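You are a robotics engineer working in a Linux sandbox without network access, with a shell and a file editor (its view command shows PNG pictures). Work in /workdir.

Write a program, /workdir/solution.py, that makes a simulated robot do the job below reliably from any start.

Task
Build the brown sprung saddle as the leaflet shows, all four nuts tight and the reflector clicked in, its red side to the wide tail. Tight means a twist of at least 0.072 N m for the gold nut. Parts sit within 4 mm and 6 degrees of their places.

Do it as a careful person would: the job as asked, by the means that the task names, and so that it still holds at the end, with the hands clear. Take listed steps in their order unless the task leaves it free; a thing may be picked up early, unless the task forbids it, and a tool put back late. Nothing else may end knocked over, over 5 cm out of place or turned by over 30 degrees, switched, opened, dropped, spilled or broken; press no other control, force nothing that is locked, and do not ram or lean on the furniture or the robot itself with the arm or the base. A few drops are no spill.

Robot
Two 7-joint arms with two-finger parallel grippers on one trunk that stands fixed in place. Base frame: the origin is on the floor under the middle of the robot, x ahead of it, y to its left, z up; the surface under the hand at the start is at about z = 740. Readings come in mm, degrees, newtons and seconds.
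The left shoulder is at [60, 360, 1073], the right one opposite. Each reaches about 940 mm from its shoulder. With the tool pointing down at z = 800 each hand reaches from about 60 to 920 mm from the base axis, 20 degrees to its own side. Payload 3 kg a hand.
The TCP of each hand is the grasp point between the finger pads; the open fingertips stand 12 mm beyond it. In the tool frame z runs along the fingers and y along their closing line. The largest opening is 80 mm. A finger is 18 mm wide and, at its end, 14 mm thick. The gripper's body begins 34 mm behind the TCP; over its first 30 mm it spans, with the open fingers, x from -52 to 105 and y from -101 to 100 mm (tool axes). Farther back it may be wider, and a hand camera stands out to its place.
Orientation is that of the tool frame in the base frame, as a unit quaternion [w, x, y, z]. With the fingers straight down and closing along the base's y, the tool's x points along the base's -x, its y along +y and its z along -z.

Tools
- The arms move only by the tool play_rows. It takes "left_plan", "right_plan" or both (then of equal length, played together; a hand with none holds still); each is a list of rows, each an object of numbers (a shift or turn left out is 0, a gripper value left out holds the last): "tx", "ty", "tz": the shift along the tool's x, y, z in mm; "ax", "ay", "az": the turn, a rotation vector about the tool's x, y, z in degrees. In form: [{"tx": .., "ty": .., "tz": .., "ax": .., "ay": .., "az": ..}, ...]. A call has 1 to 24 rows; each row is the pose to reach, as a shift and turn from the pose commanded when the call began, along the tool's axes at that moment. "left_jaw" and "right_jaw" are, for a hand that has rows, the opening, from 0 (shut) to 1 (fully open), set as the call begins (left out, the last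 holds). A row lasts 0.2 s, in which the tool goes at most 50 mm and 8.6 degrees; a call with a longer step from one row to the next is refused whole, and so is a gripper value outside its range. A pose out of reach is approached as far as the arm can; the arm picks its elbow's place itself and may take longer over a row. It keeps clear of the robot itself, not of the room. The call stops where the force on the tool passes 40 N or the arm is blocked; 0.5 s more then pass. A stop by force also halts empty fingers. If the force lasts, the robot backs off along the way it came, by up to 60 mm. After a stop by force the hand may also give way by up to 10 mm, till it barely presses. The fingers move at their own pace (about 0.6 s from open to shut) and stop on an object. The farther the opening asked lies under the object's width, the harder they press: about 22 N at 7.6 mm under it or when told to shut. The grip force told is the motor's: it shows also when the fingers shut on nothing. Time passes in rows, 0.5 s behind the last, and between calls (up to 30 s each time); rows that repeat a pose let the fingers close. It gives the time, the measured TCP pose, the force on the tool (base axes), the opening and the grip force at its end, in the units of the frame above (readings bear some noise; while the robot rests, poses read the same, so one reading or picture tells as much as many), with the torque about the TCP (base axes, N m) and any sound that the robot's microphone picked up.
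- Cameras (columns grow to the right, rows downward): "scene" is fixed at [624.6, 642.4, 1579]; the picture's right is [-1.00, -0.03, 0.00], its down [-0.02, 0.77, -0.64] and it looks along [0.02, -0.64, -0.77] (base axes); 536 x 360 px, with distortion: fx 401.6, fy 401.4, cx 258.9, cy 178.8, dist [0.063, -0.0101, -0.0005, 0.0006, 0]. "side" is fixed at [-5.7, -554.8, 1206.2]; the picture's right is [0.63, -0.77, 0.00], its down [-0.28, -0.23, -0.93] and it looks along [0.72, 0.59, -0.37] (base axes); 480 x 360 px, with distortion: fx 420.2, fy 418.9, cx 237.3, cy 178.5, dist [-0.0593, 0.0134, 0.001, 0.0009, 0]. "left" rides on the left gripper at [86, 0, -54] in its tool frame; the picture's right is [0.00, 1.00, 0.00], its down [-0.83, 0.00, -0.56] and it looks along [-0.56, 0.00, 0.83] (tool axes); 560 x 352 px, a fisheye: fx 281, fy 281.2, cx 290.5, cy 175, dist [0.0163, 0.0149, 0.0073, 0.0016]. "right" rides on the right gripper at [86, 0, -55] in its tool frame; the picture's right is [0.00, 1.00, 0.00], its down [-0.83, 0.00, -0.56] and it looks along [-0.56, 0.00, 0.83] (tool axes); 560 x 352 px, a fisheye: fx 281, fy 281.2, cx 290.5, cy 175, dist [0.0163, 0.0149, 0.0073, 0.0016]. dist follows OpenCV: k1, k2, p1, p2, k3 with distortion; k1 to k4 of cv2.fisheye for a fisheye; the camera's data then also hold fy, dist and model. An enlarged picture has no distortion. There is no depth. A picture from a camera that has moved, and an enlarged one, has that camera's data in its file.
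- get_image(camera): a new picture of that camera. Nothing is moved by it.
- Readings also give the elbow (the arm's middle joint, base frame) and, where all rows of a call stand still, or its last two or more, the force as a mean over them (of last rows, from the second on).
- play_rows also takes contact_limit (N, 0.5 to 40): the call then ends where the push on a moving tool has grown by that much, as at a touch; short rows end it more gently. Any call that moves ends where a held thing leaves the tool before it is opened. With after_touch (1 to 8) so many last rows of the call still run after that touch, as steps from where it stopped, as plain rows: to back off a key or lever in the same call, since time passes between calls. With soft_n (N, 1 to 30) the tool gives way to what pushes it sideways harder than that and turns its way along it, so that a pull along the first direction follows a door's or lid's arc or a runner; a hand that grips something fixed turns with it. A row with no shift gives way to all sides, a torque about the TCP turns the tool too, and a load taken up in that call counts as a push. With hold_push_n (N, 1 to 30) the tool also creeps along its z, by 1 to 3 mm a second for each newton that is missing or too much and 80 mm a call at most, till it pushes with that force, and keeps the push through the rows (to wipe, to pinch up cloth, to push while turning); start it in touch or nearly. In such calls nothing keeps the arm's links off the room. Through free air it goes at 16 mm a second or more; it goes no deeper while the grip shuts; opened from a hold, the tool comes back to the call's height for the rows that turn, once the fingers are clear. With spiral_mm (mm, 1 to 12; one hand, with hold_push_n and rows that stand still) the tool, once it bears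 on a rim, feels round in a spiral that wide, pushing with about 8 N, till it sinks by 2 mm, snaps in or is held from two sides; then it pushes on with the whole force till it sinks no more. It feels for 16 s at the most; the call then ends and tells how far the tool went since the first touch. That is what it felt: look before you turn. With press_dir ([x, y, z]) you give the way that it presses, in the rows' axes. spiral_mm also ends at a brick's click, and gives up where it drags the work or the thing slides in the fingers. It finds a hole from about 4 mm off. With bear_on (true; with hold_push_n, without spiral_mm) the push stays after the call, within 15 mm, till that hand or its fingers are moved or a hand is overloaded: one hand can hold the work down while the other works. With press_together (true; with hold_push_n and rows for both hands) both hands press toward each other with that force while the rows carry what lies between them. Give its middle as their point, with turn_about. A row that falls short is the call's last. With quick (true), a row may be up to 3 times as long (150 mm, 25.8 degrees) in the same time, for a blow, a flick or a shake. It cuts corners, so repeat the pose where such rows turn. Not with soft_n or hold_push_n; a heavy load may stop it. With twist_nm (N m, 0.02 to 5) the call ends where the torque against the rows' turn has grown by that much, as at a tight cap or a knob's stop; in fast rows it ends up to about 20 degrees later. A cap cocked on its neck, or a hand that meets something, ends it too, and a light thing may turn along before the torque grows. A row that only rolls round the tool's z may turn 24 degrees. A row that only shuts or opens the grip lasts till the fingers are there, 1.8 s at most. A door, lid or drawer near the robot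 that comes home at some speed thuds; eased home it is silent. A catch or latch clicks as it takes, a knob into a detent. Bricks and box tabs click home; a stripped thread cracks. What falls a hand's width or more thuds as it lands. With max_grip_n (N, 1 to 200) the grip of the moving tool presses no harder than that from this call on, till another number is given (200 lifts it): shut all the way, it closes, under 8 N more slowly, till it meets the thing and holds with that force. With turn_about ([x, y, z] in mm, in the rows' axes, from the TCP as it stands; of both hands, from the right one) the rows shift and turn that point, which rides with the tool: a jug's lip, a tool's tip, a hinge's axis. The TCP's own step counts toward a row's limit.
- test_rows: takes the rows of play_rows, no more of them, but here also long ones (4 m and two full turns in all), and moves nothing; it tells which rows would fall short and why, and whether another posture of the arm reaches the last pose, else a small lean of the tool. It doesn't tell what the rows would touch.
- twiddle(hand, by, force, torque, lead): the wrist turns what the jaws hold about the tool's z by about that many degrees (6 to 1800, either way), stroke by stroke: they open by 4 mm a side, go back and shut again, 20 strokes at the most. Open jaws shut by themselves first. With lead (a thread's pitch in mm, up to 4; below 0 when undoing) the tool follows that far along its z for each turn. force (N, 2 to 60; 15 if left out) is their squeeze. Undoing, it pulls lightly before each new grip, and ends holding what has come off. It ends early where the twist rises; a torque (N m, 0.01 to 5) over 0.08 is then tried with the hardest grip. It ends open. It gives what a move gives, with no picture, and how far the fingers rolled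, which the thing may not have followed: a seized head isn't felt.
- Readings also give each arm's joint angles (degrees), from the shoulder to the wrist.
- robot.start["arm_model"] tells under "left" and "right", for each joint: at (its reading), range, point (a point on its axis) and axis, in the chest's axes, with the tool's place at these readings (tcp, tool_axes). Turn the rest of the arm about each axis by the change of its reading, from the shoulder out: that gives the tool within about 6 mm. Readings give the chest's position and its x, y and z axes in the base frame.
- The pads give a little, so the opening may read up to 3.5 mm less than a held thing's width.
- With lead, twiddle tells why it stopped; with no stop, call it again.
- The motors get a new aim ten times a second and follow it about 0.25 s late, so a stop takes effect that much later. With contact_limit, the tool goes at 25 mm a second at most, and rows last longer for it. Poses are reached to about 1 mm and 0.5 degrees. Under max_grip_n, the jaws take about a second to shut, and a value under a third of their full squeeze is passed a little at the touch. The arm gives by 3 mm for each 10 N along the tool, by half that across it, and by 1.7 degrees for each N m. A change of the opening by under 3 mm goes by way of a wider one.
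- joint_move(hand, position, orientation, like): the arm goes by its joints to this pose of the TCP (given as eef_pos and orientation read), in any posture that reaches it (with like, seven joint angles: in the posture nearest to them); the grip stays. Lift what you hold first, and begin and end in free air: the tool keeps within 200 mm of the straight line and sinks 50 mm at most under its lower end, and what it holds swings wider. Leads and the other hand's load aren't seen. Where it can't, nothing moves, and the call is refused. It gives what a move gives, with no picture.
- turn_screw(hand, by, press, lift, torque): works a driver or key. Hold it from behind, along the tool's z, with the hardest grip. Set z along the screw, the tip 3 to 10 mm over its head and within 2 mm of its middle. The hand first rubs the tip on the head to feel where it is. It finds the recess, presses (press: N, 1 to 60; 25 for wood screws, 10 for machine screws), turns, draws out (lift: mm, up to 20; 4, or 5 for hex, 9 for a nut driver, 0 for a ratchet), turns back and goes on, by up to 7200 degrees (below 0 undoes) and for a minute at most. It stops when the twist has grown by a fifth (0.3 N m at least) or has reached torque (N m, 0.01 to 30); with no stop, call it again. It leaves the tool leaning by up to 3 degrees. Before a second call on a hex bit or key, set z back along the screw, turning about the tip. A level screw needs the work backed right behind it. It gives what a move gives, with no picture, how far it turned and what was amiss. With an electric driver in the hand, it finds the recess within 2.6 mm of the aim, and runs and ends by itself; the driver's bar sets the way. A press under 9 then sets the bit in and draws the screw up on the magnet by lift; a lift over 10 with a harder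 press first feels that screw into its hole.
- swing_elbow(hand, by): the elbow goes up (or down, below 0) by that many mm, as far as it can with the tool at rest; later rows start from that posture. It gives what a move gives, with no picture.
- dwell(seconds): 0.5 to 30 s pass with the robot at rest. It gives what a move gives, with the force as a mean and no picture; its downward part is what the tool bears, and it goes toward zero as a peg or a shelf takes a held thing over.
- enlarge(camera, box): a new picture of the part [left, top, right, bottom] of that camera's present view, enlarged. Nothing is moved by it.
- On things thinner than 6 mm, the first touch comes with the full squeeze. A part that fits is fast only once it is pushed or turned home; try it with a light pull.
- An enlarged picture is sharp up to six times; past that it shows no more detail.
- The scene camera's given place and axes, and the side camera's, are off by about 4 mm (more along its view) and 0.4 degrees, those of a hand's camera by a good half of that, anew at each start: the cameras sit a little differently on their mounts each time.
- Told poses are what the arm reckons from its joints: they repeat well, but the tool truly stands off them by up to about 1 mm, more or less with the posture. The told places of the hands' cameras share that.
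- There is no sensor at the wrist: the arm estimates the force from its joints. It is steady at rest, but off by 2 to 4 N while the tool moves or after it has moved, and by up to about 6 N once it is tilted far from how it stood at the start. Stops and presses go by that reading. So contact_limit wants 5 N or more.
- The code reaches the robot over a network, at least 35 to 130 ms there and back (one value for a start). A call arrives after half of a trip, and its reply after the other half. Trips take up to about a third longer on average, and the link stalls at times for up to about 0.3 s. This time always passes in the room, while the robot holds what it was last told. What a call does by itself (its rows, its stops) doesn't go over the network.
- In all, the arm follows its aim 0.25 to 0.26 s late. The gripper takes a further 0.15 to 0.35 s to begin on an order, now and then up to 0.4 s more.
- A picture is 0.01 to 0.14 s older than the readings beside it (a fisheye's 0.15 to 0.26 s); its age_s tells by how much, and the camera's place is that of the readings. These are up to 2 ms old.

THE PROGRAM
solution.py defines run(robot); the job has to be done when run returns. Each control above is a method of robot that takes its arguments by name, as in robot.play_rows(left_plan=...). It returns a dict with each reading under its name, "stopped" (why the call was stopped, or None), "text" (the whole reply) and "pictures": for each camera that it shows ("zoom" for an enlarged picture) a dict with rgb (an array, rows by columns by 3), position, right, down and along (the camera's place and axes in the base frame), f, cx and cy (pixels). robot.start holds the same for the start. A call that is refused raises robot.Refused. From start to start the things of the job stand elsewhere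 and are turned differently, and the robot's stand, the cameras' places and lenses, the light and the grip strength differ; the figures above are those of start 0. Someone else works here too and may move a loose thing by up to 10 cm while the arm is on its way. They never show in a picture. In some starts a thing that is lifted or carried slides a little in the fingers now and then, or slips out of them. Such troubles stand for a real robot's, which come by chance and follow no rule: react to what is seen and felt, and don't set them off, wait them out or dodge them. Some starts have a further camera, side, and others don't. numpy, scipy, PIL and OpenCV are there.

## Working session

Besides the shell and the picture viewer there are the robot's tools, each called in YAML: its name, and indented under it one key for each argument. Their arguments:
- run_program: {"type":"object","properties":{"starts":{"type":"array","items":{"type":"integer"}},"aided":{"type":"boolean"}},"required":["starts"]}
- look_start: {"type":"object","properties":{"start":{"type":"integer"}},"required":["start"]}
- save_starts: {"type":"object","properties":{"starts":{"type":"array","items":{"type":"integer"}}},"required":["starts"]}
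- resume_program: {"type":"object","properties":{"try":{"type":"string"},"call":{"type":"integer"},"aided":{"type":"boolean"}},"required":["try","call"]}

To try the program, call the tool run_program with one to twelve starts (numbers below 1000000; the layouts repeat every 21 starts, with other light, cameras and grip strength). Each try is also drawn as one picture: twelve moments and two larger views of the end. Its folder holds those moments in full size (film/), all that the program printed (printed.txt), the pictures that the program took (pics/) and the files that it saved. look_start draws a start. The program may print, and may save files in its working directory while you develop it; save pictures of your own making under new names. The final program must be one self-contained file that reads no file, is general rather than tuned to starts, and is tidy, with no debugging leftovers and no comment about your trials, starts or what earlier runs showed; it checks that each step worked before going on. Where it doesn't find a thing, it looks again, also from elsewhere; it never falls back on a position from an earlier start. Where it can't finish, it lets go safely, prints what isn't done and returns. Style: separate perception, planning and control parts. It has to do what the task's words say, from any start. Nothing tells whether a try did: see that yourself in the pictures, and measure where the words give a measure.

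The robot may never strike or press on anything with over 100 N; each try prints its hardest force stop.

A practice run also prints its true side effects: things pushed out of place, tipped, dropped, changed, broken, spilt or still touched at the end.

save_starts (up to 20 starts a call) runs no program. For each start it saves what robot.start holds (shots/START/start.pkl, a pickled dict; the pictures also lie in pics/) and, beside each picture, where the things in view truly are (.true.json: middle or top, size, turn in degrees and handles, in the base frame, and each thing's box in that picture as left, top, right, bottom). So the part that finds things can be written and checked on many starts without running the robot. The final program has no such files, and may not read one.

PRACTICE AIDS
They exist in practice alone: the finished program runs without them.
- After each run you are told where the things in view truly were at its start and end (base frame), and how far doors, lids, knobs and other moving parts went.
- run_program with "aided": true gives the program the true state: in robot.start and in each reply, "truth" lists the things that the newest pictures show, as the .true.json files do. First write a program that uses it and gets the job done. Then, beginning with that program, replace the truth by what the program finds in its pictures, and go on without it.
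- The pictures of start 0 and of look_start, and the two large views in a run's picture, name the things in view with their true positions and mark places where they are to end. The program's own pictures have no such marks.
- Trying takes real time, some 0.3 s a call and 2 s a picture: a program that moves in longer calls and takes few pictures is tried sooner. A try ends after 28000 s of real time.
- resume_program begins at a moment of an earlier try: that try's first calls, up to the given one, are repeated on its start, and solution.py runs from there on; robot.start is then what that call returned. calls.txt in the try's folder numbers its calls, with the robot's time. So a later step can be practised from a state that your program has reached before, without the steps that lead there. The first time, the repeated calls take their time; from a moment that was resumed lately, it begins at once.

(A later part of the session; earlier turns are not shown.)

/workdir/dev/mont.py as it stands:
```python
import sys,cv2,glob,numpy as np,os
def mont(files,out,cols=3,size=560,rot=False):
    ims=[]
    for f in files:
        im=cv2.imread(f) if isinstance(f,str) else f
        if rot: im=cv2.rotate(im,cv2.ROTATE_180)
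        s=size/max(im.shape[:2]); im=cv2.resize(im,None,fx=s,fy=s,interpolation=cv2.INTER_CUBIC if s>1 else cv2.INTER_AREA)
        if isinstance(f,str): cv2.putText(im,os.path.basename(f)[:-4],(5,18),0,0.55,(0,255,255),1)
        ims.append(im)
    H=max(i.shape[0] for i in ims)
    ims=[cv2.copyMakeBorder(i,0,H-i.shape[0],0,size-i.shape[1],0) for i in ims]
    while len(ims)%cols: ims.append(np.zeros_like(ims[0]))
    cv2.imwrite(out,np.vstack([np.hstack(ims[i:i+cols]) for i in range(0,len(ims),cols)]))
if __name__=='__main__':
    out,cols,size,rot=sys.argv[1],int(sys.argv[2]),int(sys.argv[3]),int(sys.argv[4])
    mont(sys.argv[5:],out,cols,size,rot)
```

run_program:
  starts: [1,2,15]
  aided: true

```text
start 1: the program ran to its end; ended at 91 s after 101 calls; force stops 0; side effects: none; picture: runs/007_start1/film.png
truly, at the start (base frame, mm): wide coil spring middle [501.0, 110.0, 775.0], turned -124.0 degrees; large spring cap middle [600.0, 85.0, 764.0], turned -90.0 degrees; wide coil spring middle [528.0, 240.0, 775.0], turned -173.0 degrees; large spring cap middle [586.0, 246.0, 758.0], turned -178.0 degrees; slim coil spring middle [577.0, -413.0, 775.0], turned 37.0 degrees; small spring cap middle [473.0, -392.0, 753.0], turned 57.0 degrees; slim coil spring middle [652.0, -445.0, 775.0], turned -134.0 degrees; small spring cap middle [717.0, -437.0, 758.0], turned 111.0 degrees; rail frame middle [715.0, 145.0, 770.0], turned -90.0 degrees; gold nut middle [650.0, -290.0, 768.0], turned -90.0 degrees; gold nut middle [650.0, -345.0, 768.0], turned -73.0 degrees; gold nut middle [702.0, -290.0, 768.0], turned -56.0 degrees; gold nut middle [702.0, -345.0, 768.0], turned -39.0 degrees; tail reflector middle [843.0, -394.0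, 745.0], turned -103.0 degrees; brown saddle middle [640.0, -100.0, 825.0], turned -90.0 degrees
truly, at the end (base frame, mm): wide coil spring middle [501.0, 110.0, 775.0], turned -124.0 degrees; large spring cap middle [600.0, 85.0, 764.0], turned -90.0 degrees; wide coil spring middle [528.0, 240.0, 775.0], turned -173.0 degrees; large spring cap middle [586.0, 246.0, 758.0], turned -178.0 degrees; slim coil spring middle [577.0, -413.0, 775.0], turned 37.0 degrees; small spring cap middle [473.0, -392.0, 753.0], turned 57.0 degrees; slim coil spring middle [652.0, -445.0, 775.0], turned -134.0 degrees; small spring cap middle [717.0, -437.0, 758.0], turned 111.0 degrees; rail frame middle [715.0, 145.0, 770.0], turned -90.0 degrees; gold nut middle [650.0, -290.0, 768.0], turned -90.0 degrees; gold nut middle [650.0, -345.0, 768.0], turned -73.0 degrees; gold nut middle [702.0, -290.0, 768.0], turned -56.0 degrees; gold nut middle [702.0, -345.0, 768.0], turned -39.0 degrees; tail reflector middle [843.0, -394.0, 745.0], turned -103.0 degrees

start 2: the program ran to its end; ended at 103 s after 101 calls; force stops 0; side effects: none; picture: runs/007_start2/film.png
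truly, at the start (base frame, mm): wide coil spring middle [643.0, 246.0, 775.0], turned -105.0 degrees; large spring cap middle [655.0, 116.0, 761.0], turned 80.0 degrees; wide coil spring middle [563.0, 296.0, 775.0], turned -111.0 degrees; large spring cap middle [506.0, -35.0, 746.0], turned -2.0 degrees; slim coil spring middle [666.0, -354.0, 775.0], turned -89.0 degrees; small spring cap middle [821.0, -287.0, 763.0], turned -179.0 degrees; slim coil spring middle [603.0, -398.0, 775.0], turned -28.0 degrees; small spring cap middle [518.0, -259.0, 749.0], turned 46.0 degrees; rail frame middle [765.0, 195.0, 770.0], turned -90.0 degrees; gold nut middle [700.0, -240.0, 768.0], turned -90.0 degrees; gold nut middle [700.0, -295.0, 768.0], turned -73.0 degrees; gold nut middle [752.0, -240.0, 768.0], turned -56.0 degrees; gold nut middle [752.0, -295.0, 768.0], turned -39.0 degrees; tail reflector middle [888.0, 31.0, 760.0], turned 93.0 degrees; brown saddle middle [690.0, -50.0, 825.0], turned -90.0 degrees; saddle work board middle [690.0, -50.0, 777.0], turned -90.0 degrees
truly, at the end (base frame, mm): wide coil spring middle [643.0, 246.0, 775.0], turned -105.0 degrees; large spring cap middle [655.0, 116.0, 761.0], turned 80.0 degrees; wide coil spring middle [563.0, 296.0, 775.0], turned -111.0 degrees; large spring cap middle [506.0, -35.0, 746.0], turned -2.0 degrees; slim coil spring middle [666.0, -354.0, 775.0], turned -89.0 degrees; small spring cap middle [821.0, -287.0, 763.0], turned -179.0 degrees; slim coil spring middle [603.0, -398.0, 775.0], turned -28.0 degrees; small spring cap middle [518.0, -259.0, 749.0], turned 46.0 degrees; rail frame middle [765.0, 195.0, 770.0], turned -90.0 degrees; gold nut middle [700.0, -240.0, 768.0], turned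 -90.0 degrees; gold nut middle [700.0, -295.0, 768.0], turned -73.0 degrees; gold nut middle [752.0, -240.0, 768.0], turned -56.0 degrees; gold nut middle [752.0, -295.0, 768.0], turned -39.0 degrees; tail reflector middle [888.0, 31.0, 760.0], turned 93.0 degrees

start 15: the program ran to its end; ended at 89 s after 101 calls; force stops 0; side effects: none; picture: runs/007_start15/film.png
truly, at the start (base frame, mm): wide coil spring middle [544.0, 173.0, 775.0], turned 85.0 degrees; large spring cap middle [519.0, 337.0, 752.0], turned -120.0 degrees; wide coil spring middle [615.0, 328.0, 775.0], turned -43.0 degrees; large spring cap middle [639.0, 212.0, 758.0], turned -47.0 degrees; slim coil spring middle [867.0, -102.0, 763.0], turned 83.0 degrees; small spring cap middle [814.0, -190.0, 762.0], turned 178.0 degrees; slim coil spring middle [894.0, -281.0, 757.0], turned -83.0 degrees; small spring cap middle [566.0, -216.0, 758.0], turned 87.0 degrees; rail frame middle [765.0, 245.0, 770.0], turned -90.0 degrees; gold nut middle [700.0, -190.0, 768.0], turned -90.0 degrees; gold nut middle [700.0, -245.0, 768.0], turned -73.0 degrees; gold nut middle [752.0, -190.0, 768.0], turned -56.0 degrees; gold nut middle [752.0, -245.0, 768.0], turned -39.0 degrees; tail reflector middle [618.0, -333.0, 772.0], turned -111.0 degrees; brown saddle middle [690.0, 0.0, 825.0], turned -90.0 degrees; saddle work board middle [690.0, 0.0, 777.0], turned -90.0 degrees
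truly, at the end (base frame, mm): wide coil spring middle [544.0, 173.0, 775.0], turned 85.0 degrees; large spring cap middle [519.0, 337.0, 752.0], turned -120.0 degrees; wide coil spring middle [615.0, 328.0, 775.0], turned -43.0 degrees; large spring cap middle [639.0, 212.0, 758.0], turned -47.0 degrees; slim coil spring middle [867.0, -102.0, 763.0], turned 83.0 degrees; small spring cap middle [814.0, -190.0, 762.0], turned 178.0 degrees; slim coil spring middle [894.0, -281.0, 757.0], turned -83.0 degrees; small spring cap middle [566.0, -216.0, 758.0], turned 87.0 degrees; rail frame middle [765.0, 245.0, 770.0], turned -90.0 degrees; gold nut middle [700.0, -190.0, 768.0], turned -90.0 degrees; gold nut middle [700.0, -245.0, 768.0], turned -73.0 degrees; gold nut middle [752.0, -190.0, 768.0], turned -56.0 degrees; gold nut middle [752.0, -245.0, 768.0], turned -39.0 degrees; tail reflector middle [618.0, -333.0, 772.0], turned -111.0 degrees
```

```bash
cd /workdir; ls -la --time-style=full-iso runs/*/log.pkl | tail -3; df -h . | tail -1; du -sh runs
```

```text
-rw-r--r-- 1 agent agent 18789041 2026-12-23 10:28:15.563706814 +0000 runs/007_start1/log.pkl
-rw-r--r-- 1 agent agent 19170443 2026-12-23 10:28:14.955706841 +0000 runs/007_start15/log.pkl
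-rw-r--r-- 1 agent agent 16272574 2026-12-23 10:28:31.239706110 +0000 runs/007_start2/log.pkl
/dev/vda        252G  1.6G   80G   2% /
199M	runs
```

```bash
cd /workdir; cat > dev/data.py <<'EOF'
import pickle, cv2, glob
def load(path):
    LOG=pickle.load(open(path if path.endswith('pkl') else path+'/log.pkl','rb'))
    for l in LOG:
        if l['pic']['rgb'].ndim<3: l['pic']['rgb']=cv2.imdecode(l['pic']['rgb'],1)
    return LOG
def bgr(l): return l['pic']['rgb'][:,:,::-1].copy()
EOF
python3 - <<'EOF'
import sys; sys.path.insert(0,'dev')
from base import *
from mont import mont
from data import *
LOG=load('runs/007_start1')
print([l['tag'] for l in LOG][:26])
g=lambda t,h='left':[l for l in LOG if l['tag']==t and l['hand']==h][0]
mont([bgr(g(t)) for t in ('shut','fingerL','fingerR')],'view/a.png',3,560)
mont([bgr(g(t,h)) for h in ('left','right') for t in ('surveyA','surveyAz','surveyD')],'view/b.png',3,520)
for l in LOG[:14]:
    p,R=l['pose']; print(l['tag'],np.round(R.T@(l['pic']['position']-p),2),l['w'],l['pic']['f'],l['pic']['cx'],l['pic']['cy'])
EOF
```

```text
['surveyA', 'surveyAz', 'fingers', 'surveyB', 'surveyBz', 'shut', 'fingerL', 'fingerR', 'surveyC', 'saddle0', 'saddle1', 'saddle2', 'surveyD', 'wide coil spring#1#0', 'wide coil spring#1#1', 'large spring cap#2#0', 'large spring cap#2#1', 'wide coil spring#3#0', 'wide coil spring#3#1', 'large spring cap#4#0', 'large spring cap#4#1', 'rail frame#9#0', 'rail frame#9#1', 'surveyA', 'surveyAz', 'fingers']
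surveyA [ 85.8  -0.6 -54.4] 80.1 281.0 290.5 175.0
surveyAz [ 85.9  -0.7 -54.4] 80.1 382.3 280.9 358.0
fingers [ 85.8  -0.7 -54.4] 80.1 412.6 280.9 81.3
surveyB [ 85.7  -0.3 -54.6] 80.1 281.0 290.5 175.0
surveyBz [ 85.8  -0.3 -54.9] 80.1 382.3 280.9 358.0
shut [ 85.8  -0.4 -54.3] 0.0 1192.6 282.2 -236.2
fingerL [ 85.9  -0.5 -54.2] 80.1 1051.5 708.2 -209.7
fingerR [ 85.9  -0.5 -54.2] 80.1 1053.3 -144.5 -210.1
surveyC [ 85.9  -0.3 -54.3] 80.1 281.0 290.5 175.0
saddle0 [ 86.   -0.3 -54.5] 80.1 443.9 455.5 295.8
saddle1 [ 85.8  -0.5 -54.5] 80.1 448.6 103.2 296.0
saddle2 [ 85.4  -0.4 -54.5] 80.1 429.1 365.1 345.1
surveyD [ 85.3  -0.1 -54.2] 80.1 281.0 290.5 175.0
wide coil spring#1#0 [ 85.7  -0.1 -54.5] 80.1 1208.7 609.5 453.7
```

View /workdir/view/a.png

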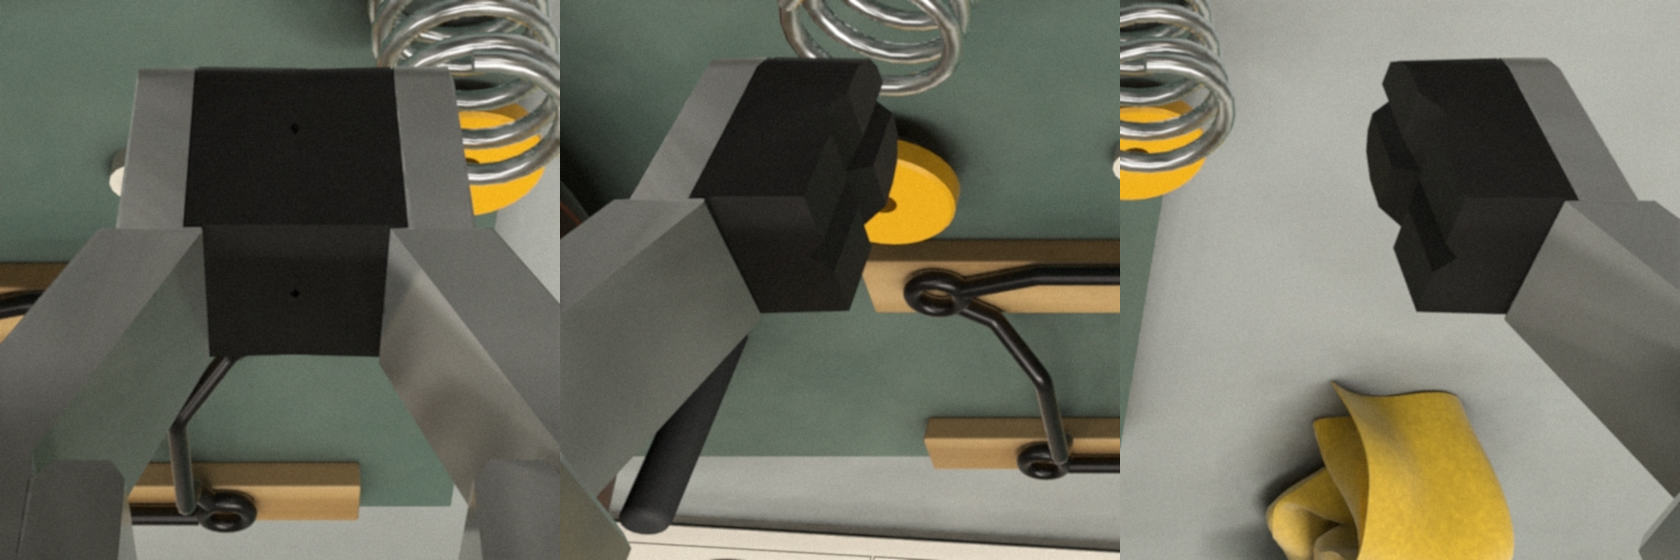

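View /workdir/view/b.png

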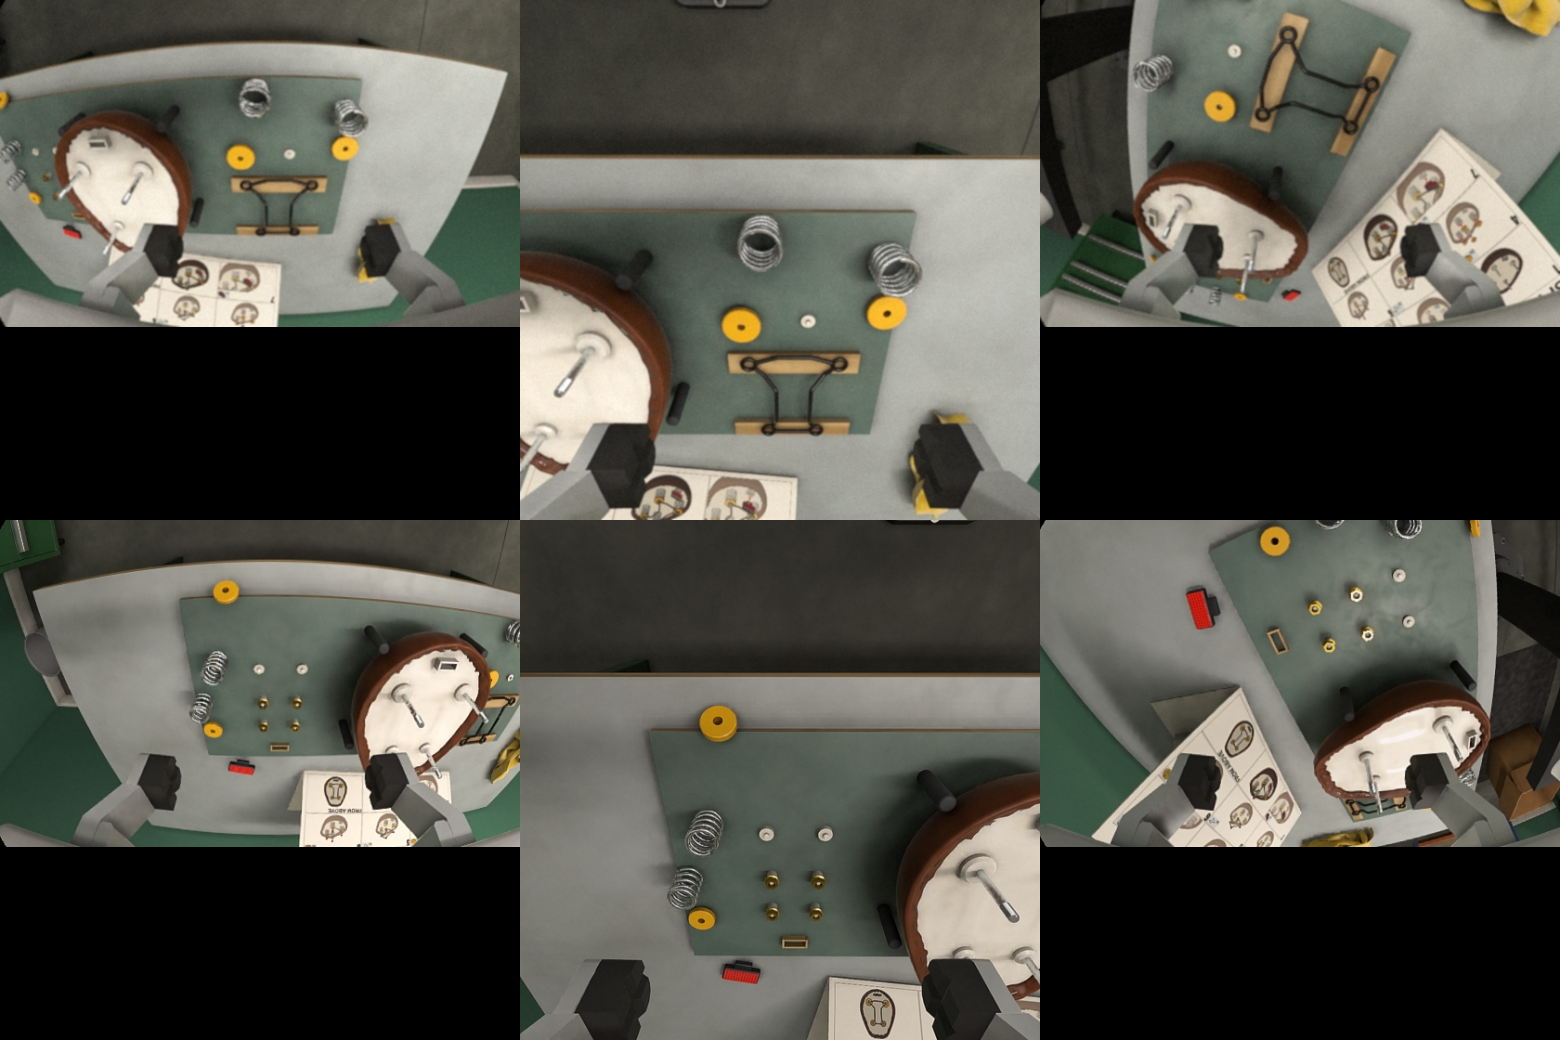

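```bash
cd /workdir; mkdir -p src; cat > src/00_head.py <<'EOF'
"""Builds the sprung saddle: springs, caps, rail frame, nuts and reflector, in the leaflet's order.

The file has four parts: the shapes of the things, perception, planning and control.
Lengths are in mm and angles in degrees; poses are 4 x 4 matrices in the robot's base frame.
"""
import itertools

import cv2
import numpy as np
from scipy.spatial import ConvexHull
from scipy.spatial.transform import Rotation

UP = np.array([0.0, 0.0, 1.0])


def unit(v):
    v = np.asarray(v, float)
    return v / np.maximum(np.linalg.norm(v, axis=-1, keepdims=True), 1e-9)


def pose(at=(0, 0, 0), turn=(0, 0, 0)):
    """The pose at a place, turned by a rotation vector or a rotation matrix."""
    T = np.eye(4)
    T[:3, :3] = turn if np.ndim(turn) == 2 else Rotation.from_rotvec(turn, degrees=True).as_matrix()
    T[:3, 3] = at
    return T


def spin(degrees):
    return pose(turn=(0, 0, degrees))


def inverse(T):
    return pose(-T[:3, :3].T @ T[:3, 3], T[:3, :3].T)


def carry(T, points):
    """Points given in the frame T, expressed in T's parent frame."""
    return np.asarray(points, float) @ T[:3, :3].T + T[:3, 3]


def shifted(T, by):
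    return pose(by) @ T


def rotvec(T):
    return Rotation.from_matrix(T[:3, :3]).as_rotvec(degrees=True)


def angle(a, b):
    return float(np.degrees(np.arccos(np.clip(unit(a) @ unit(b), -1, 1))))


def heading(v):
    return float(np.degrees(np.arctan2(v[1], v[0])))


def wrapped(degrees, period=360.0):
    return (degrees + period / 2) % period - period / 2


def distance(A, B):
    return float(np.linalg.norm(A[:3, 3] - B[:3, 3]))


def swing(a, b):
    """The smallest turn that brings direction a onto direction b."""
    axis = np.cross(a, b)
    if np.linalg.norm(axis) < 1e-9:
        axis = np.cross(a, [0.6, 0.8, 0.1])
    return pose(turn=unit(axis) * angle(a, b))


EOF
cat > src/10_model.py <<'EOF'
# ======================================================================================================================
# Shapes: what the things look like, as edges that a camera can find
# ======================================================================================================================

ANY, YELLOW, DARK, RED, BRIGHT = range(5)  # what lies on the inner side of an edge


def ring(radius, z, sides=32, centre=(0, 0), phase=0.0):
    a = np.radians(phase) + np.arange(sides) * 2 * np.pi / sides
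    return np.c_[centre[0] + radius * np.cos(a), centre[1] + radius * np.sin(a), np.full(sides, float(z))]


def lathe(profile, sides=32, centre=(0, 0)):
    """The corners of a turned body, from (radius, height) pairs."""
    return np.vstack([ring(r, z, sides, centre) for r, z in profile])


def block(xs, ys, zs):
    return np.array(list(itertools.product(xs, ys, zs)), float)


def along(a, b, spacing):
    n = max(1, int(round(np.linalg.norm(b - a) / spacing)))
    return a + np.outer((np.arange(n) + 0.5) / n, b - a)


def faces_of(corners):
    """The distinct face planes of the corners' convex hull, as outward normal and offset."""
    return np.unique(np.round(ConvexHull(corners).equations, 5), axis=0)


def behind_faces(planes, points, eye, slack=0.15):
    """Which points are hidden from the eye by the convex body with these face planes."""
    start = points @ planes[:, :3].T + planes[:, 3] + slack
    rate = (eye - points) @ planes[:, :3].T
    t = -start / np.where(np.abs(rate) < 1e-9, 1e-9, rate)
    enter = np.where(rate < 0, t, 0).max(1)
    leave = np.where(rate >= 0, t, 1).min(1)
    return np.maximum(enter, 0) < np.minimum(leave, 1)


class Shape:
    """A thing made of convex bodies, lines drawn on them and round wires."""

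    def __init__(self, spacing):
        self.spacing = spacing
        self.edges = np.empty((0, 14))  # point, tangent, the two faces' normals, kind as outline, kind as crease
        self.wires = np.empty((0, 8))  # point, tangent, radius, kind
        self.bodies = []

    def _add(self, a, b, n1, n2, outline, crease):
        points = along(a, b, self.spacing)
        rest = np.r_[unit(b - a), n1, n2, outline, crease]
        self.edges = np.vstack([self.edges, np.c_[points, np.tile(rest, (len(points), 1))]])

    def body(self, corners, outline=ANY, crease=ANY, keep=None):
        """Adds a convex body; -1 as a kind leaves those edges out, as does keep for edges with such a middle."""
        hull = ConvexHull(corners)
        self.bodies.append(faces_of(corners))
        for i, (simplex, neighbours) in enumerate(zip(hull.simplices, hull.neighbors)):
            for k, j in enumerate(neighbours):
                n1, n2 = hull.equations[i, :3], hull.equations[j, :3]
                a, b = corners[np.delete(simplex, k)]
                if j > i and n1 @ n2 < 0.99999 and max(outline, crease) >= 0 and (keep is None or keep((a + b) / 2)):
                    self._add(a, b, n1, n2, outline, crease if n1 @ n2 < 0.82 else -1)
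        return self

    def line(self, points, facing, kind=ANY, closed=True):
        """Adds a line on a face; seen from that face's side, the inner side lies to the left of its run."""
        points = np.asarray(points, float)
        for a, b in list(zip(points, np.roll(points, -1, 0)))[:None if closed else -1]:
            outward = 0.01 * unit(np.cross(b - a, facing))
            self._add(a, b, facing + outward, facing + outward, -1, kind)
        return self

    def wire(self, points, radius, kind=ANY):
        for a, b in zip(points[:-1], points[1:]):
            middles = along(np.asarray(a, float), np.asarray(b, float), self.spacing)
            rest = np.r_[unit(np.subtract(b, a)), radius, kind]
            self.wires = np.vstack([self.wires, np.c_[middles, np.tile(rest, (len(middles), 1))]])
        return self

    def hides(self, points, eye):
        """Which points this shape hides from the eye; all in the shape's own frame."""
        hidden = np.zeros(len(points), bool)
        for planes in self.bodies:
            hidden |= behind_faces(planes, points, eye)
        if len(self.wires):
            rays, centres = unit(points - eye), self.wires[:, :3] - eye
            depth = rays @ centres.T
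            miss = (centres ** 2).sum(1) - depth ** 2
            nearer = depth < np.linalg.norm(points - eye, axis=1)[:, None] - 0.5
            hidden |= (nearer & (miss < (0.9 * self.wires[:, 6]) ** 2)).any(1)
        return hidden

    def contour(self, eye):
        """The edges seen from the eye: points, tangents, outward normals across the line of sight, and kinds."""
        E, W = self.edges, self.wires
        sight = eye - E[:, :3]
        front1, front2 = (E[:, 6:9] * sight).sum(1) > 0, (E[:, 9:12] * sight).sum(1) > 0
        kinds = np.where(front1 != front2, E[:, 12], np.where(front1, E[:, 13], -1))
        E, sight, kinds = E[kinds >= 0], sight[kinds >= 0], kinds[kinds >= 0]
        normals = unit(np.cross(E[:, 3:6], sight))
        mean = E[:, 6:9] + E[:, 9:12]
        drawn = (E[:, 6:9] == E[:, 9:12]).all(1, keepdims=True)
        outward = np.where(drawn, np.cross(E[:, 3:6], sight), mean)
        normals *= np.sign((normals * outward).sum(1))[:, None]
        across = unit(np.cross(W[:, 3:6], eye - W[:, :3]))
        points = np.vstack([E[:, :3], W[:, :3] + across * W[:, 6:7], W[:, :3] - across * W[:, 6:7]])
        tangents = np.vstack([E[:, 3:6], W[:, 3:6], W[:, 3:6]])
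        normals = np.vstack([normals, across, -across])
        kinds = np.r_[kinds, W[:, 7], W[:, 7]].astype(int)
        seen = ~self.hides(points, eye)
        return points[seen], tangents[seen], normals[seen], kinds[seen]


EOF
cat > src/20_view.py <<'EOF'
# ======================================================================================================================
# Perception
# ======================================================================================================================

class Lens:
    """A camera at one place: maps between points and pixels."""

    def __init__(self, frame, picture):
        self.frame = frame  # its axes are right, down and along
        self.eye = frame[:3, 3]
        self.f = np.array([picture["f"], picture.get("fy", picture["f"])])
        self.centre = np.array([picture["cx"], picture["cy"]])
        self.model, self.dist = picture.get("model"), picture.get("dist")
        self.size = np.array(picture["rgb"].shape[1::-1])

    def pixels(self, points):
        local = (np.atleast_2d(points) - self.eye) @ self.frame[:3, :3]
        k = self.dist
        if self.model == "fisheye":
            r = np.maximum(np.hypot(local[:, 0], local[:, 1]), 1e-9)
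            a = np.arctan2(r, local[:, 2])
            flat = local[:, :2] * (a * np.polyval([k[3], k[2], k[1], k[0], 1], a * a) / r)[:, None]
        else:
            flat = local[:, :2] / np.maximum(local[:, 2:], 1e-3)
            if self.model is not None:
                r2 = np.minimum((flat ** 2).sum(1, keepdims=True), 2.0)
                flat = flat * (1 + k[0] * r2 + k[1] * r2 ** 2)
        return flat * self.f + self.centre

    def covers(self, pixels, margin=2):
        return ((pixels >= margin) & (pixels <= self.size - 1 - margin)).all(-1)


class View(Lens):
    """A picture with its camera, and with the shapes that are known to stand in the way."""

    def __init__(self, frame, picture, screens=()):
        super().__init__(frame, picture)
        self.picture, self.rgb, self.screens = picture, picture["rgb"], list(screens)
        self._blurred = {}

    def moved(self, T):
        """The same view, told in another frame."""
        view = View(T @ self.frame, self.picture, [(shape, T @ at) for shape, at in self.screens])
        view._blurred = self._blurred
        return view

    def sees(self, points, screens=()):
        seen = self.covers(self.pixels(points))
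        for shape, at in self.screens + list(screens):
            back = inverse(at)
            seen[seen] = ~shape.hides(carry(back, points[seen]), carry(back, self.eye))
        return seen

    def sample(self, pixels, blur):
        """The colours at a two-dimensional array of pixels."""
        blur = round(2 ** (round(2 * np.log2(blur)) / 2), 2)
        if blur not in self._blurred:
            self._blurred[blur] = cv2.GaussianBlur(self.rgb.astype(np.float32), (0, 0), blur)
        return cv2.remap(self._blurred[blur], pixels.astype(np.float32), None, cv2.INTER_LINEAR,
                         borderMode=cv2.BORDER_REPLICATE)


def yellowness(rgb):
    warm = np.minimum(rgb[..., 0], rgb[..., 1])
    return (warm - rgb[..., 2]) / (warm + rgb[..., 2] + 20.0)


def redness(rgb):
    cool = np.maximum(rgb[..., 1], rgb[..., 2])
    return (rgb[..., 0] - cool) / (rgb[..., 0] + cool + 20.0)


class EdgeScan:
    """The edges that one view shows along short lines across a shape's contour."""

    HALF = 20  # samples to each side

    def __init__(self, shape, at, view, reach, screens):
        points, tangents, normals, kinds = shape.contour(carry(inverse(at), view.eye))
        points, tangents, normals = carry(at, points), tangents @ at[:3, :3].T, normals @ at[:3, :3].T
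        seen = view.sees(points, screens) if len(points) else np.zeros(0, bool)
        points, tangents, normals, kinds = points[seen], tangents[seen], normals[seen], kinds[seen]
        self.count = len(points)
        if not self.count:
            return
        self.pixels = pixels = view.pixels(points)
        run = unit(view.pixels(points + 0.1 * tangents) - pixels)
        out = (view.pixels(points + 0.1 * normals) - pixels) / 0.1
        across = run[:, ::-1] * [1, -1]
        scale = (across * out).sum(1)
        self.across = across = across * np.sign(scale)[:, None]
        self.scale = np.maximum(np.abs(scale), 1e-3)
        self.step = max(reach * np.median(self.scale) / self.HALF, 0.6)
        self.slopes = np.c_[normals, np.radians(np.cross(points - at[:3, 3], normals))]  # mm outward per mm or degree
        self.strength, self.offset = self._edges(view, pixels, run, across, kinds, shape.spacing)

    def _edges(self, view, pixels, run, across, kinds, spacing):
        """For each sample of each line: how clear an edge peaks there, and its exact offset in mm."""
        steps = np.arange(-self.HALF - 2, self.HALF + 3)
        lines = pixels[:, None] + across[:, None] * (steps * self.step)[:, None]
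        blur = max(0.7 * self.step, 0.8)
        aside = run[:, None] * np.clip(0.35 * spacing * np.median(self.scale), 1.0, 4.0)
        strips = [view.sample(lines + k * aside, blur) for k in (-1, 0, 1)]
        rgb = sum(strips) / 3
        gain = 1.25 * np.hypot(blur, 1.0) / self.step

        def rise(values):
            return (values[:, 2:] - values[:, :-2]) * gain

        light = rise(np.log(rgb + 15))
        askew = np.abs(np.log((strips[2] + 15) / (strips[0] + 15))[:, 1:-1]).mean(2)
        askew *= gain * self.step / np.linalg.norm(aside[0, 0])
        contrast = np.choose(kinds[:, None], [np.sqrt((light ** 2).mean(2)) / 0.07, -rise(yellowness(rgb)) / 0.12,
                                              light.mean(2) / 0.12, -rise(redness(rgb)) / 0.12, -light.mean(2) / 0.07])
        before, here, after = contrast[:, :-2], contrast[:, 1:-1], contrast[:, 2:]
        peak = (here > before) & (here >= after) & (here > 0) & view.covers(lines[:, 2:-2], 0)
        straight = np.where(kinds[:, None] == ANY, 1 / (1 + (askew[:, 1:-1] / (0.07 * np.abs(here) + 1e-6)) ** 4), 1)
        strength = peak * straight * here ** 2 / (1 + here ** 2) * (0.8 + 0.2 * np.minimum(here / 8, 1))
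        fine = np.where(peak, 0.5 * (before - after) / np.minimum(before - 2 * here + after, -1e-9), 0)
        return strength, (steps[2:-2] + fine) * self.step / self.scale[:, None]

    def reward(self):
        """For each sample of each line, how much better than by chance an edge would lie there."""
        spread = np.zeros_like(self.strength)
        for k in range(-3, 4):
            spread = np.maximum(spread, np.roll(np.pad(self.strength, ((0, 0), (3, 3))), k, 1)[:, 3:-3] * np.exp(-k * k / 4))
        return np.pad(spread - spread.mean(1, keepdims=True), ((0, 0), (1, 1)))

    def nearest(self, expected, tolerance):
        """For each line, the offset of the likeliest edge near the expected one, and its weight."""
        width = np.maximum(tolerance, 0.8 / self.scale)[:, None]
        weights = self.strength * np.exp(-0.5 * ((self.offset - expected[:, None]) / width) ** 2)
        best, rows = weights.argmax(1), np.arange(self.count)
        return self.offset[rows, best], weights[rows, best]


class Fit:
    """A pose found for a shape, with the share of its contour that the pictures bear out."""

    def __init__(self, at, support, count):
        self.at, self.support, self.count = at, support, count


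def nudged(at, delta):
    return pose(at[:3, 3] + delta[:3], pose(turn=delta[3:])[:3, :3] @ at[:3, :3])


def search_shift(scans, freedom, drift):
    """The shift and turn, within about its freedom, that lays the contours best on the scans' edges."""
    random = np.random.default_rng(0)
    reward = np.vstack([scan.reward() for scan in scans]).astype(np.float32)
    slopes = np.vstack([scan.slopes * (scan.scale / scan.step)[:, None] for scan in scans]).astype(np.float32)
    chosen = random.permutation(len(reward))[:400]
    reward, slopes = reward[chosen], slopes[chosen]
    rows = np.arange(len(reward)) * reward.shape[1]
    kept, noise = np.zeros((1, 6)), random.standard_normal((1500, 6)) * freedom
    for _ in range(7):
        tries = np.vstack([kept, kept[random.integers(len(kept), size=len(noise))] + noise])
        index = np.clip(np.rint(tries.astype(np.float32) @ slopes.T) + EdgeScan.HALF + 1, 0, reward.shape[1] - 1)
        gain = reward.ravel()[index.astype(np.int32) + rows].mean(1) - drift(tries)
        kept = tries[np.argsort(-gain)[:25]]
        noise = random.standard_normal((500, 6)) * np.abs(noise).mean(0) * 0.7
    return kept[0]


def fit_shape(shape, guess, views, freedom, reach, screens=(), tolerance=0.25):
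    """Lays a shape on the edges of the views.

    freedom gives how far the guess may be off, along and about the base axes; reach is how far its contour may be off.
    """
    freedom = np.maximum(np.asarray(freedom, float), 1e-4)
    at, first_reach = guess, reach

    def scanned(width):
        return [scan for scan in (EdgeScan(shape, at, view, width, screens) for view in views) if scan.count]

    def strayed():
        return np.r_[at[:3, 3] - guess[:3, 3], rotvec(at @ inverse(guess))]

    while reach > 5 * tolerance:
        scans, so_far = scanned(reach), strayed()
        if not scans:
            return Fit(guess, 0.0, 0)
        at = nudged(at, search_shift(scans, freedom * (reach / first_reach) ** 0.7,
                                     lambda tries: 0.003 * (((tries + so_far) / freedom) ** 2).sum(1)))
        reach /= 2.2
    for width in (2.5 * tolerance, 1.5 * tolerance, tolerance):
        scans = scanned(6 * tolerance)
        if not scans:
            return Fit(guess, 0.0, 0)
        slopes, so_far, delta = np.vstack([scan.slopes for scan in scans]), strayed(), np.zeros(6)
        for _ in range(4):
            offsets, weights = np.hstack([scan.nearest(scan.slopes @ delta, width) for scan in scans])
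            weighted = slopes * weights[:, None] / (3 * tolerance) ** 2
            delta = np.linalg.solve(weighted.T @ slopes + np.diag(freedom ** -2.0),
                                    weighted.T @ offsets - so_far / freedom ** 2)
        at = nudged(at, delta)
    return Fit(at, float(weights.mean()), len(weights))


EOF
cat > dev/lib.py <<'EOF'
import glob,sys,os
sys.path.insert(0,os.path.dirname(__file__))
for _f in sorted(glob.glob('/workdir/src/*.py')): exec(compile(open(_f).read(),_f,'exec'))
from mont import mont
from data import load
np.set_printoptions(precision=2,suppress=True,linewidth=170)
def told(pic): return pose(pic['position'],np.c_[pic['right'],pic['down'],pic['along']])
def overlay(view,items,screens=(),scale=1):
    im=cv2.resize(view.rgb[:,:,::-1],None,fx=scale,fy=scale,interpolation=cv2.INTER_CUBIC)
    for shape,at in items:
        P,_,_,K=shape.contour(carry(inverse(at),view.eye))
        if not len(P): continue
        P=carry(at,P); s=view.sees(P,screens)
        for (u,v),k in zip((view.pixels(P[s])+.5)*scale-.5,K[s]):
            cv2.circle(im,(int(u*16),int(v*16)),14,[(0,255,0),(255,0,255),(0,255,255),(255,255,0),(0,0,255)][k],-1,cv2.LINE_AA,4)
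    return im
EOF
python3 - <<'EOF'
import sys; sys.path.insert(0,'dev')
from lib import *
from scipy.optimize import least_squares
import pickle
Ms=[]
for f in glob.glob('runs/007*/log.pkl'):
    for l in load(f): Ms.append(inverse(pose(*l['pose']))@told(l['pic']))
print(np.round(np.mean(Ms,0),4).tolist(),np.std(Ms,0)[:3,3])
LOG=load('runs/007_start1')
g=lambda t,h='left':[l for l in LOG if l['tag']==t and l['hand']==h][0]
M=np.mean(Ms,0)
V={t:View(M,g(t)['pic']) for t in ('shut','fingerL','fingerR')}
obs=dict(A=[(196,68),(393,68),(208,58),(382,58)],B=[(184,226),(408,226),(131,196),(460,199)],C=[(203,229),(390,229),(146,199),(445,201)],D=[(210,356),(379,356),(200,312),(385,314)],E=[(138,71),(453,71),(151,61),(431,61)],F=[(118,228),(474,228),(69,199),(518,201)])
def res(x):
    o=[]
    for i,n in enumerate(obs):
        p=x[1+3*i:4+3*i]
        for (t,s,w),uv in zip([('shut',-1,0),('shut',1,0),('fingerL',-1,40),('fingerR',1,40)],obs[n]):
            o+=list(V[t].pixels(np.array([p[0],s*(p[1]+w)+x[0],p[2]]))[0]-uv)
    return o
s=least_squares(res,np.r_[0,np.tile([0,8,0],6)]); print(s.x[0],s.x[1:].reshape(-1,3),np.std(s.fun))
EOF
```

```text
[[0.0007, -0.8268, -0.5625, 85.4329], [1.0, 0.0008, 0.0001, -0.1765], [0.0003, -0.5625, 0.8268, -54.6427], [0.0, 0.0, 0.0, 1.0]] [0.49 0.49 0.36]
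0.8680716029798182 [[ 9.12  8.15 12.81]
 [ 9.91  8.03 -2.55]
 [ 9.94  6.69 -2.81]
 [-6.79  6.72 -2.77]
 [ 9.04 13.01 12.53]
 [10.02 12.73 -2.82]] 0.8043944215419281
```

```bash
cd /workdir; python3 - <<'EOF'
import sys; sys.path.insert(0,'dev')
from lib import *
for f in sorted(glob.glob('runs/007*/log.pkl'))+['runs/004_start5/log.pkl']:
    LOG=load(f)
    for h in ('left','right'):
        A=[];y=[];rv=[]
        for l in LOG:
            if l['hand']!=h or 'grip' in l['tag']: continue
            p,R=l['pose']; C=told(l['pic']); Rt=C[:3,:3]@np.array([[0,-.8268,-.5625],[1,0,0],[0,-.5625,.8268]]).T
            A.append(np.c_[Rt[:2,:2],np.eye(2)]); y.append((C[:3,3]-p)[:2]-Rt[:2,2]*-54.6); rv.append(np.r_[rotvec(pose(turn=Rt@R.T)),(C[:3,3]-p)[2]])
        if not A: continue
        A=np.vstack(A); y=np.hstack(y); x=np.linalg.lstsq(A,y,rcond=None)[0]
        print(f[5:15],h,x,np.std(A@x-y).round(2),np.mean(rv,0),np.std(rv,0))
EOF
```

```text
007_start1 left [85.67  0.16 -0.14 -0.44] 0.17 [ 0.01 -0.    0.07 54.46] [0.04 0.04 0.05 0.34]
007_start1 right [85.69  0.16  0.89  0.4 ] 0.17 [ 0.   -0.01  0.09 54.93] [0.05 0.04 0.04 0.41]
007_start1 left [85.59  0.13 -0.16 -0.36] 0.14 [-0.   -0.01  0.05 54.36] [0.04 0.05 0.04 0.3 ]
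007_start1 right [85.72  0.09  0.79  0.3 ] 0.14 [-0.01  0.01  0.05 54.89] [0.04 0.05 0.05 0.32]
007_start2 left [85.82 -0.04 -0.2   0.11] 0.21 [-0.06  0.   -0.02 54.3 ] [0.04 0.06 0.06 0.32]
007_start2 right [85.41 -0.04  0.08 -0.94] 0.21 [-0.06 -0.03  0.01 54.98] [0.06 0.04 0.05 0.34]
004_start5 left [85.77 -0.01  0.28 -0.35] 0.07 [-0.02  0.1   0.01 54.33] [0.04 0.02 0.05 0.28]
```

```bash
cd /workdir; cat > dev/fing.py <<'EOF'
import sys; sys.path.insert(0,'dev')
from lib import *
import pickle
M=pose((85.7,0,-54.6),np.array([[0,-.8268,-.5625],[1,0,0],[0,-.5625,.8268]]))
PTS=np.array([[9.12,8.15,12.81],[9.91,8.03,-2.55],[9.94,6.69,-2.81],[-6.79,6.72,-2.77]])-[1.55,0,0]
def pads(w,PTS=PTS):
    S=Shape(0.5); eye=M[:3,3]
    for s in (1,-1):
        f=lambda p,y=None:np.array([p[0],s*((p[1] if y is None else y)+w/2),p[2]])-eye
        A,B,C,D=PTS
        for a,b in ((f(A,1.5),f(A,7.5)),(f(A+(B-A)*.15),f(B)),(f(C),f(D)),(f(D,6.2),f(D,1.0))):
            S.line([a,b][::-s],np.array([.6,0,-.8]),DARK,closed=False)
    return S
def cal(pics,w=80,PTS=PTS):
    V=[View(M,p) for p in pics]
    return fit_shape(pads(w,PTS),pose(M[:3,3]),V,[2.5,2.5,2.5,.2,.2,.2],8,tolerance=0.12),V
if __name__=='__main__':
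    ims=[]
    for f in sorted(glob.glob('runs/007*/log.pkl')):
        LOG=load(f)
        for h in ('left','right'):
            g=lambda *ts:[l['pic'] for l in LOG if l['tag'] in ts and l['hand']==h]
            o=[]
            for ts,w in ((('fingerL','fingerR'),80),(('fingers',),80),(('shut',),0),(('surveyA','surveyB','surveyC'),80)):
                r,V=cal(g(*ts),w); o.append(f"{r.at[:3,3]-M[:3,3]} {rotvec(r.at)} {r.support:.2f}")
                if len(ims)<3: ims.append(overlay(V[0],[(pads(w),r.at)]))
            print(f[5:16],h,*o,sep='\n    ')
    mont(ims,'view/a.png',3,520)
EOF
time python3 dev/fing.py
```

```text
007_start1/
    left
    [ 1.92  0.88 -0.08] [-0.06  0.05  0.02] 0.85
    [1.72 0.8  0.06] [-0.07  0.08  0.  ] 0.81
    [1.66 0.94 0.14] [ 0.01  0.02 -0.01] 0.91
    [1.38 0.65 0.03] [-0.08  0.3  -0.01] 0.86
007_start1/
    right
    [ 2.98  1.38 -6.33] [ 0.05  0.   -0.08] 0.87
    [ 2.92  1.34 -6.32] [ 0.05  0.04 -0.07] 0.91
    [ 2.99  1.31 -6.22] [-0.01 -0.03 -0.03] 0.91
    [ 2.59  1.18 -6.55] [ 0.03  0.3  -0.09] 0.93
007_start15
    left
    [ 3.67 -1.21 -3.73] [ 0.15  0.03 -0.08] 0.86
    [ 3.61 -1.26 -3.7 ] [ 0.16  0.05 -0.11] 0.92
    [ 3.48 -1.22 -3.51] [ 0.06 -0.01 -0.04] 0.92
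    [ 3.44 -1.38 -3.74] [ 0.17  0.2  -0.11] 0.95
007_start15
    right
    [1.17 1.76 2.23] [ 0.02  0.04 -0.03] 0.88
    [1.07 1.74 2.29] [ 0.02  0.07 -0.02] 0.92
    [0.88 1.73 2.46] [-0.03  0.03 -0.  ] 0.96
    [0.9  1.54 2.36] [-0.01  0.17 -0.03] 0.94
007_start2/
    left
    [ 4.46  1.45 -3.88] [-0.18  0.03  0.09] 0.88
    [ 4.32  1.37 -3.83] [-0.18  0.07  0.06] 0.87
    [ 4.35  1.43 -3.76] [-0.03  0.01 -0.  ] 0.93
    [ 4.06  1.17 -3.96] [-0.2   0.3   0.03] 0.89
007_start2/
    right
    [-0.4   4.27 -4.35] [-0.2  -0.03  0.05] 0.43
    [-1.06 -4.31 -4.5 ] [ 0.08 -0.02  0.03] 0.47
    [ 5.66  0.13 -8.49] [ 0.03 -0.03 -0.03] 0.92
    [-0.75 -4.16 -4.14] [ 0.22 -0.18 -0.04] 0.49
real	0m5.024s
user	0m6.650s
sys	0m0.233s
```

View /workdir/view/a.png

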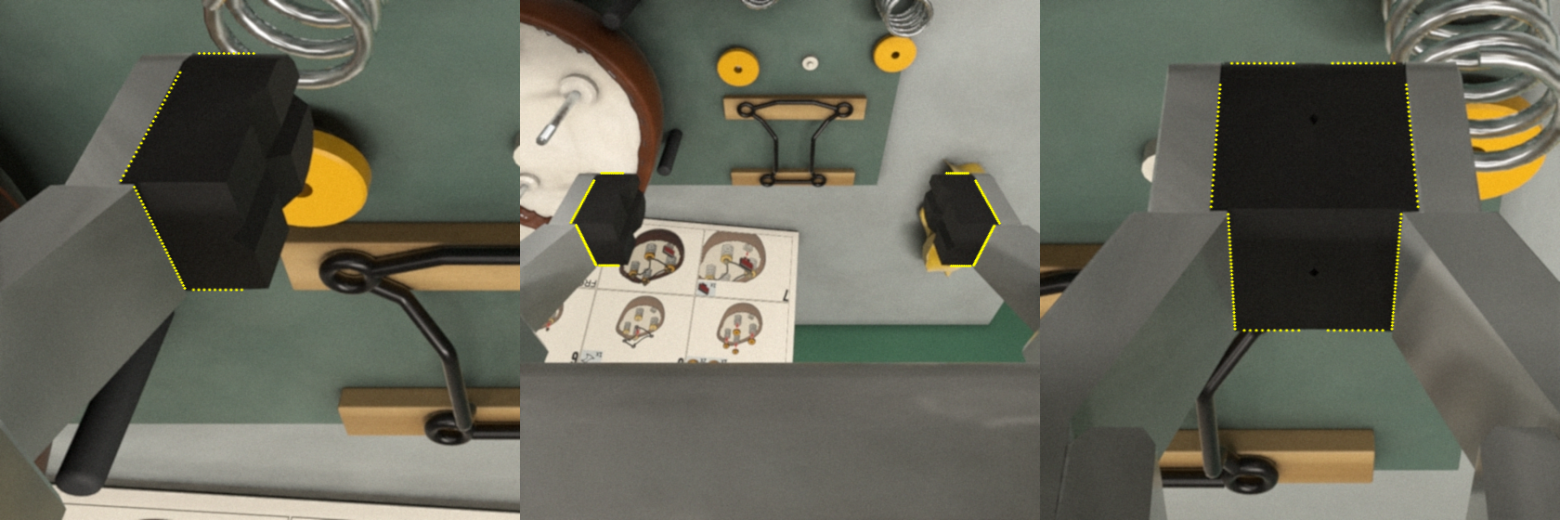

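```bash
cd /workdir; sed -i 's/self.centre = np.array(\[picture\["cx"\], picture\["cy"\]\])/self.centre = np.array([picture["cx"], picture["cy"]]) - 0.5/' src/20_view.py; python3 - <<'EOF'
import sys; sys.path.insert(0,'dev')
from fing import *
P2=PTS+[2.5,0,-3]
O=[]
for s in range(20):
    d=pickle.load(open(f'shots/{s}/start.pkl','rb'))
    for h in ('left','right'):
        r,V=cal([d['pictures'][h]],80,P2)
        O.append(np.r_[r.at[:3,3]-M[:3,3],rotvec(r.at),r.support])
O=np.array(O); print(np.sort(O[:,6])); g=O[O[:,6]>.65]; print(len(g),g.mean(0),g.std(0),g.min(0),g.max(0))
print(np.sort(np.linalg.norm(g[:,:3]-g[:,:3].mean(0),axis=1)))
c=(g[:,:3]-g[:,:3].mean(0))@M[:3,:3]; print(c.std(0),c.min(0),c.max(0))
EOF
```

```text
[0.8  0.83 0.85 0.85 0.85 0.85 0.86 0.87 0.88 0.88 0.88 0.89 0.89 0.89 0.89 0.9  0.9  0.9  0.91 0.91 0.91 0.92 0.92 0.92 0.92 0.93 0.93 0.93 0.94 0.94 0.94 0.94 0.94
 0.94 0.94 0.95 0.95 0.95 0.95 0.95]
40 [-0.06  0.14 -1.15 -0.02  0.09  0.01  0.9 ] [1.63 1.46 2.66 0.09 0.03 0.07 0.04] [-3.39 -3.92 -5.7  -0.22  0.01 -0.14  0.8 ] [3.01 3.03 5.35 0.19 0.14 0.15 0.95]
[0.82 0.97 1.22 1.25 1.58 1.74 1.92 2.02 2.13 2.17 2.32 2.32 2.39 2.43 2.56 2.58 2.62 2.65 2.66 2.8  2.8  2.87 2.97 2.98 3.19 3.6  3.78 3.79 3.93 4.   4.02 4.22 4.48
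 4.93 5.01 5.02 5.38 5.49 5.49 6.85]
[1.46 1.46 2.75] [-4.06 -2.61 -5.49] [2.9  3.37 6.22]
```

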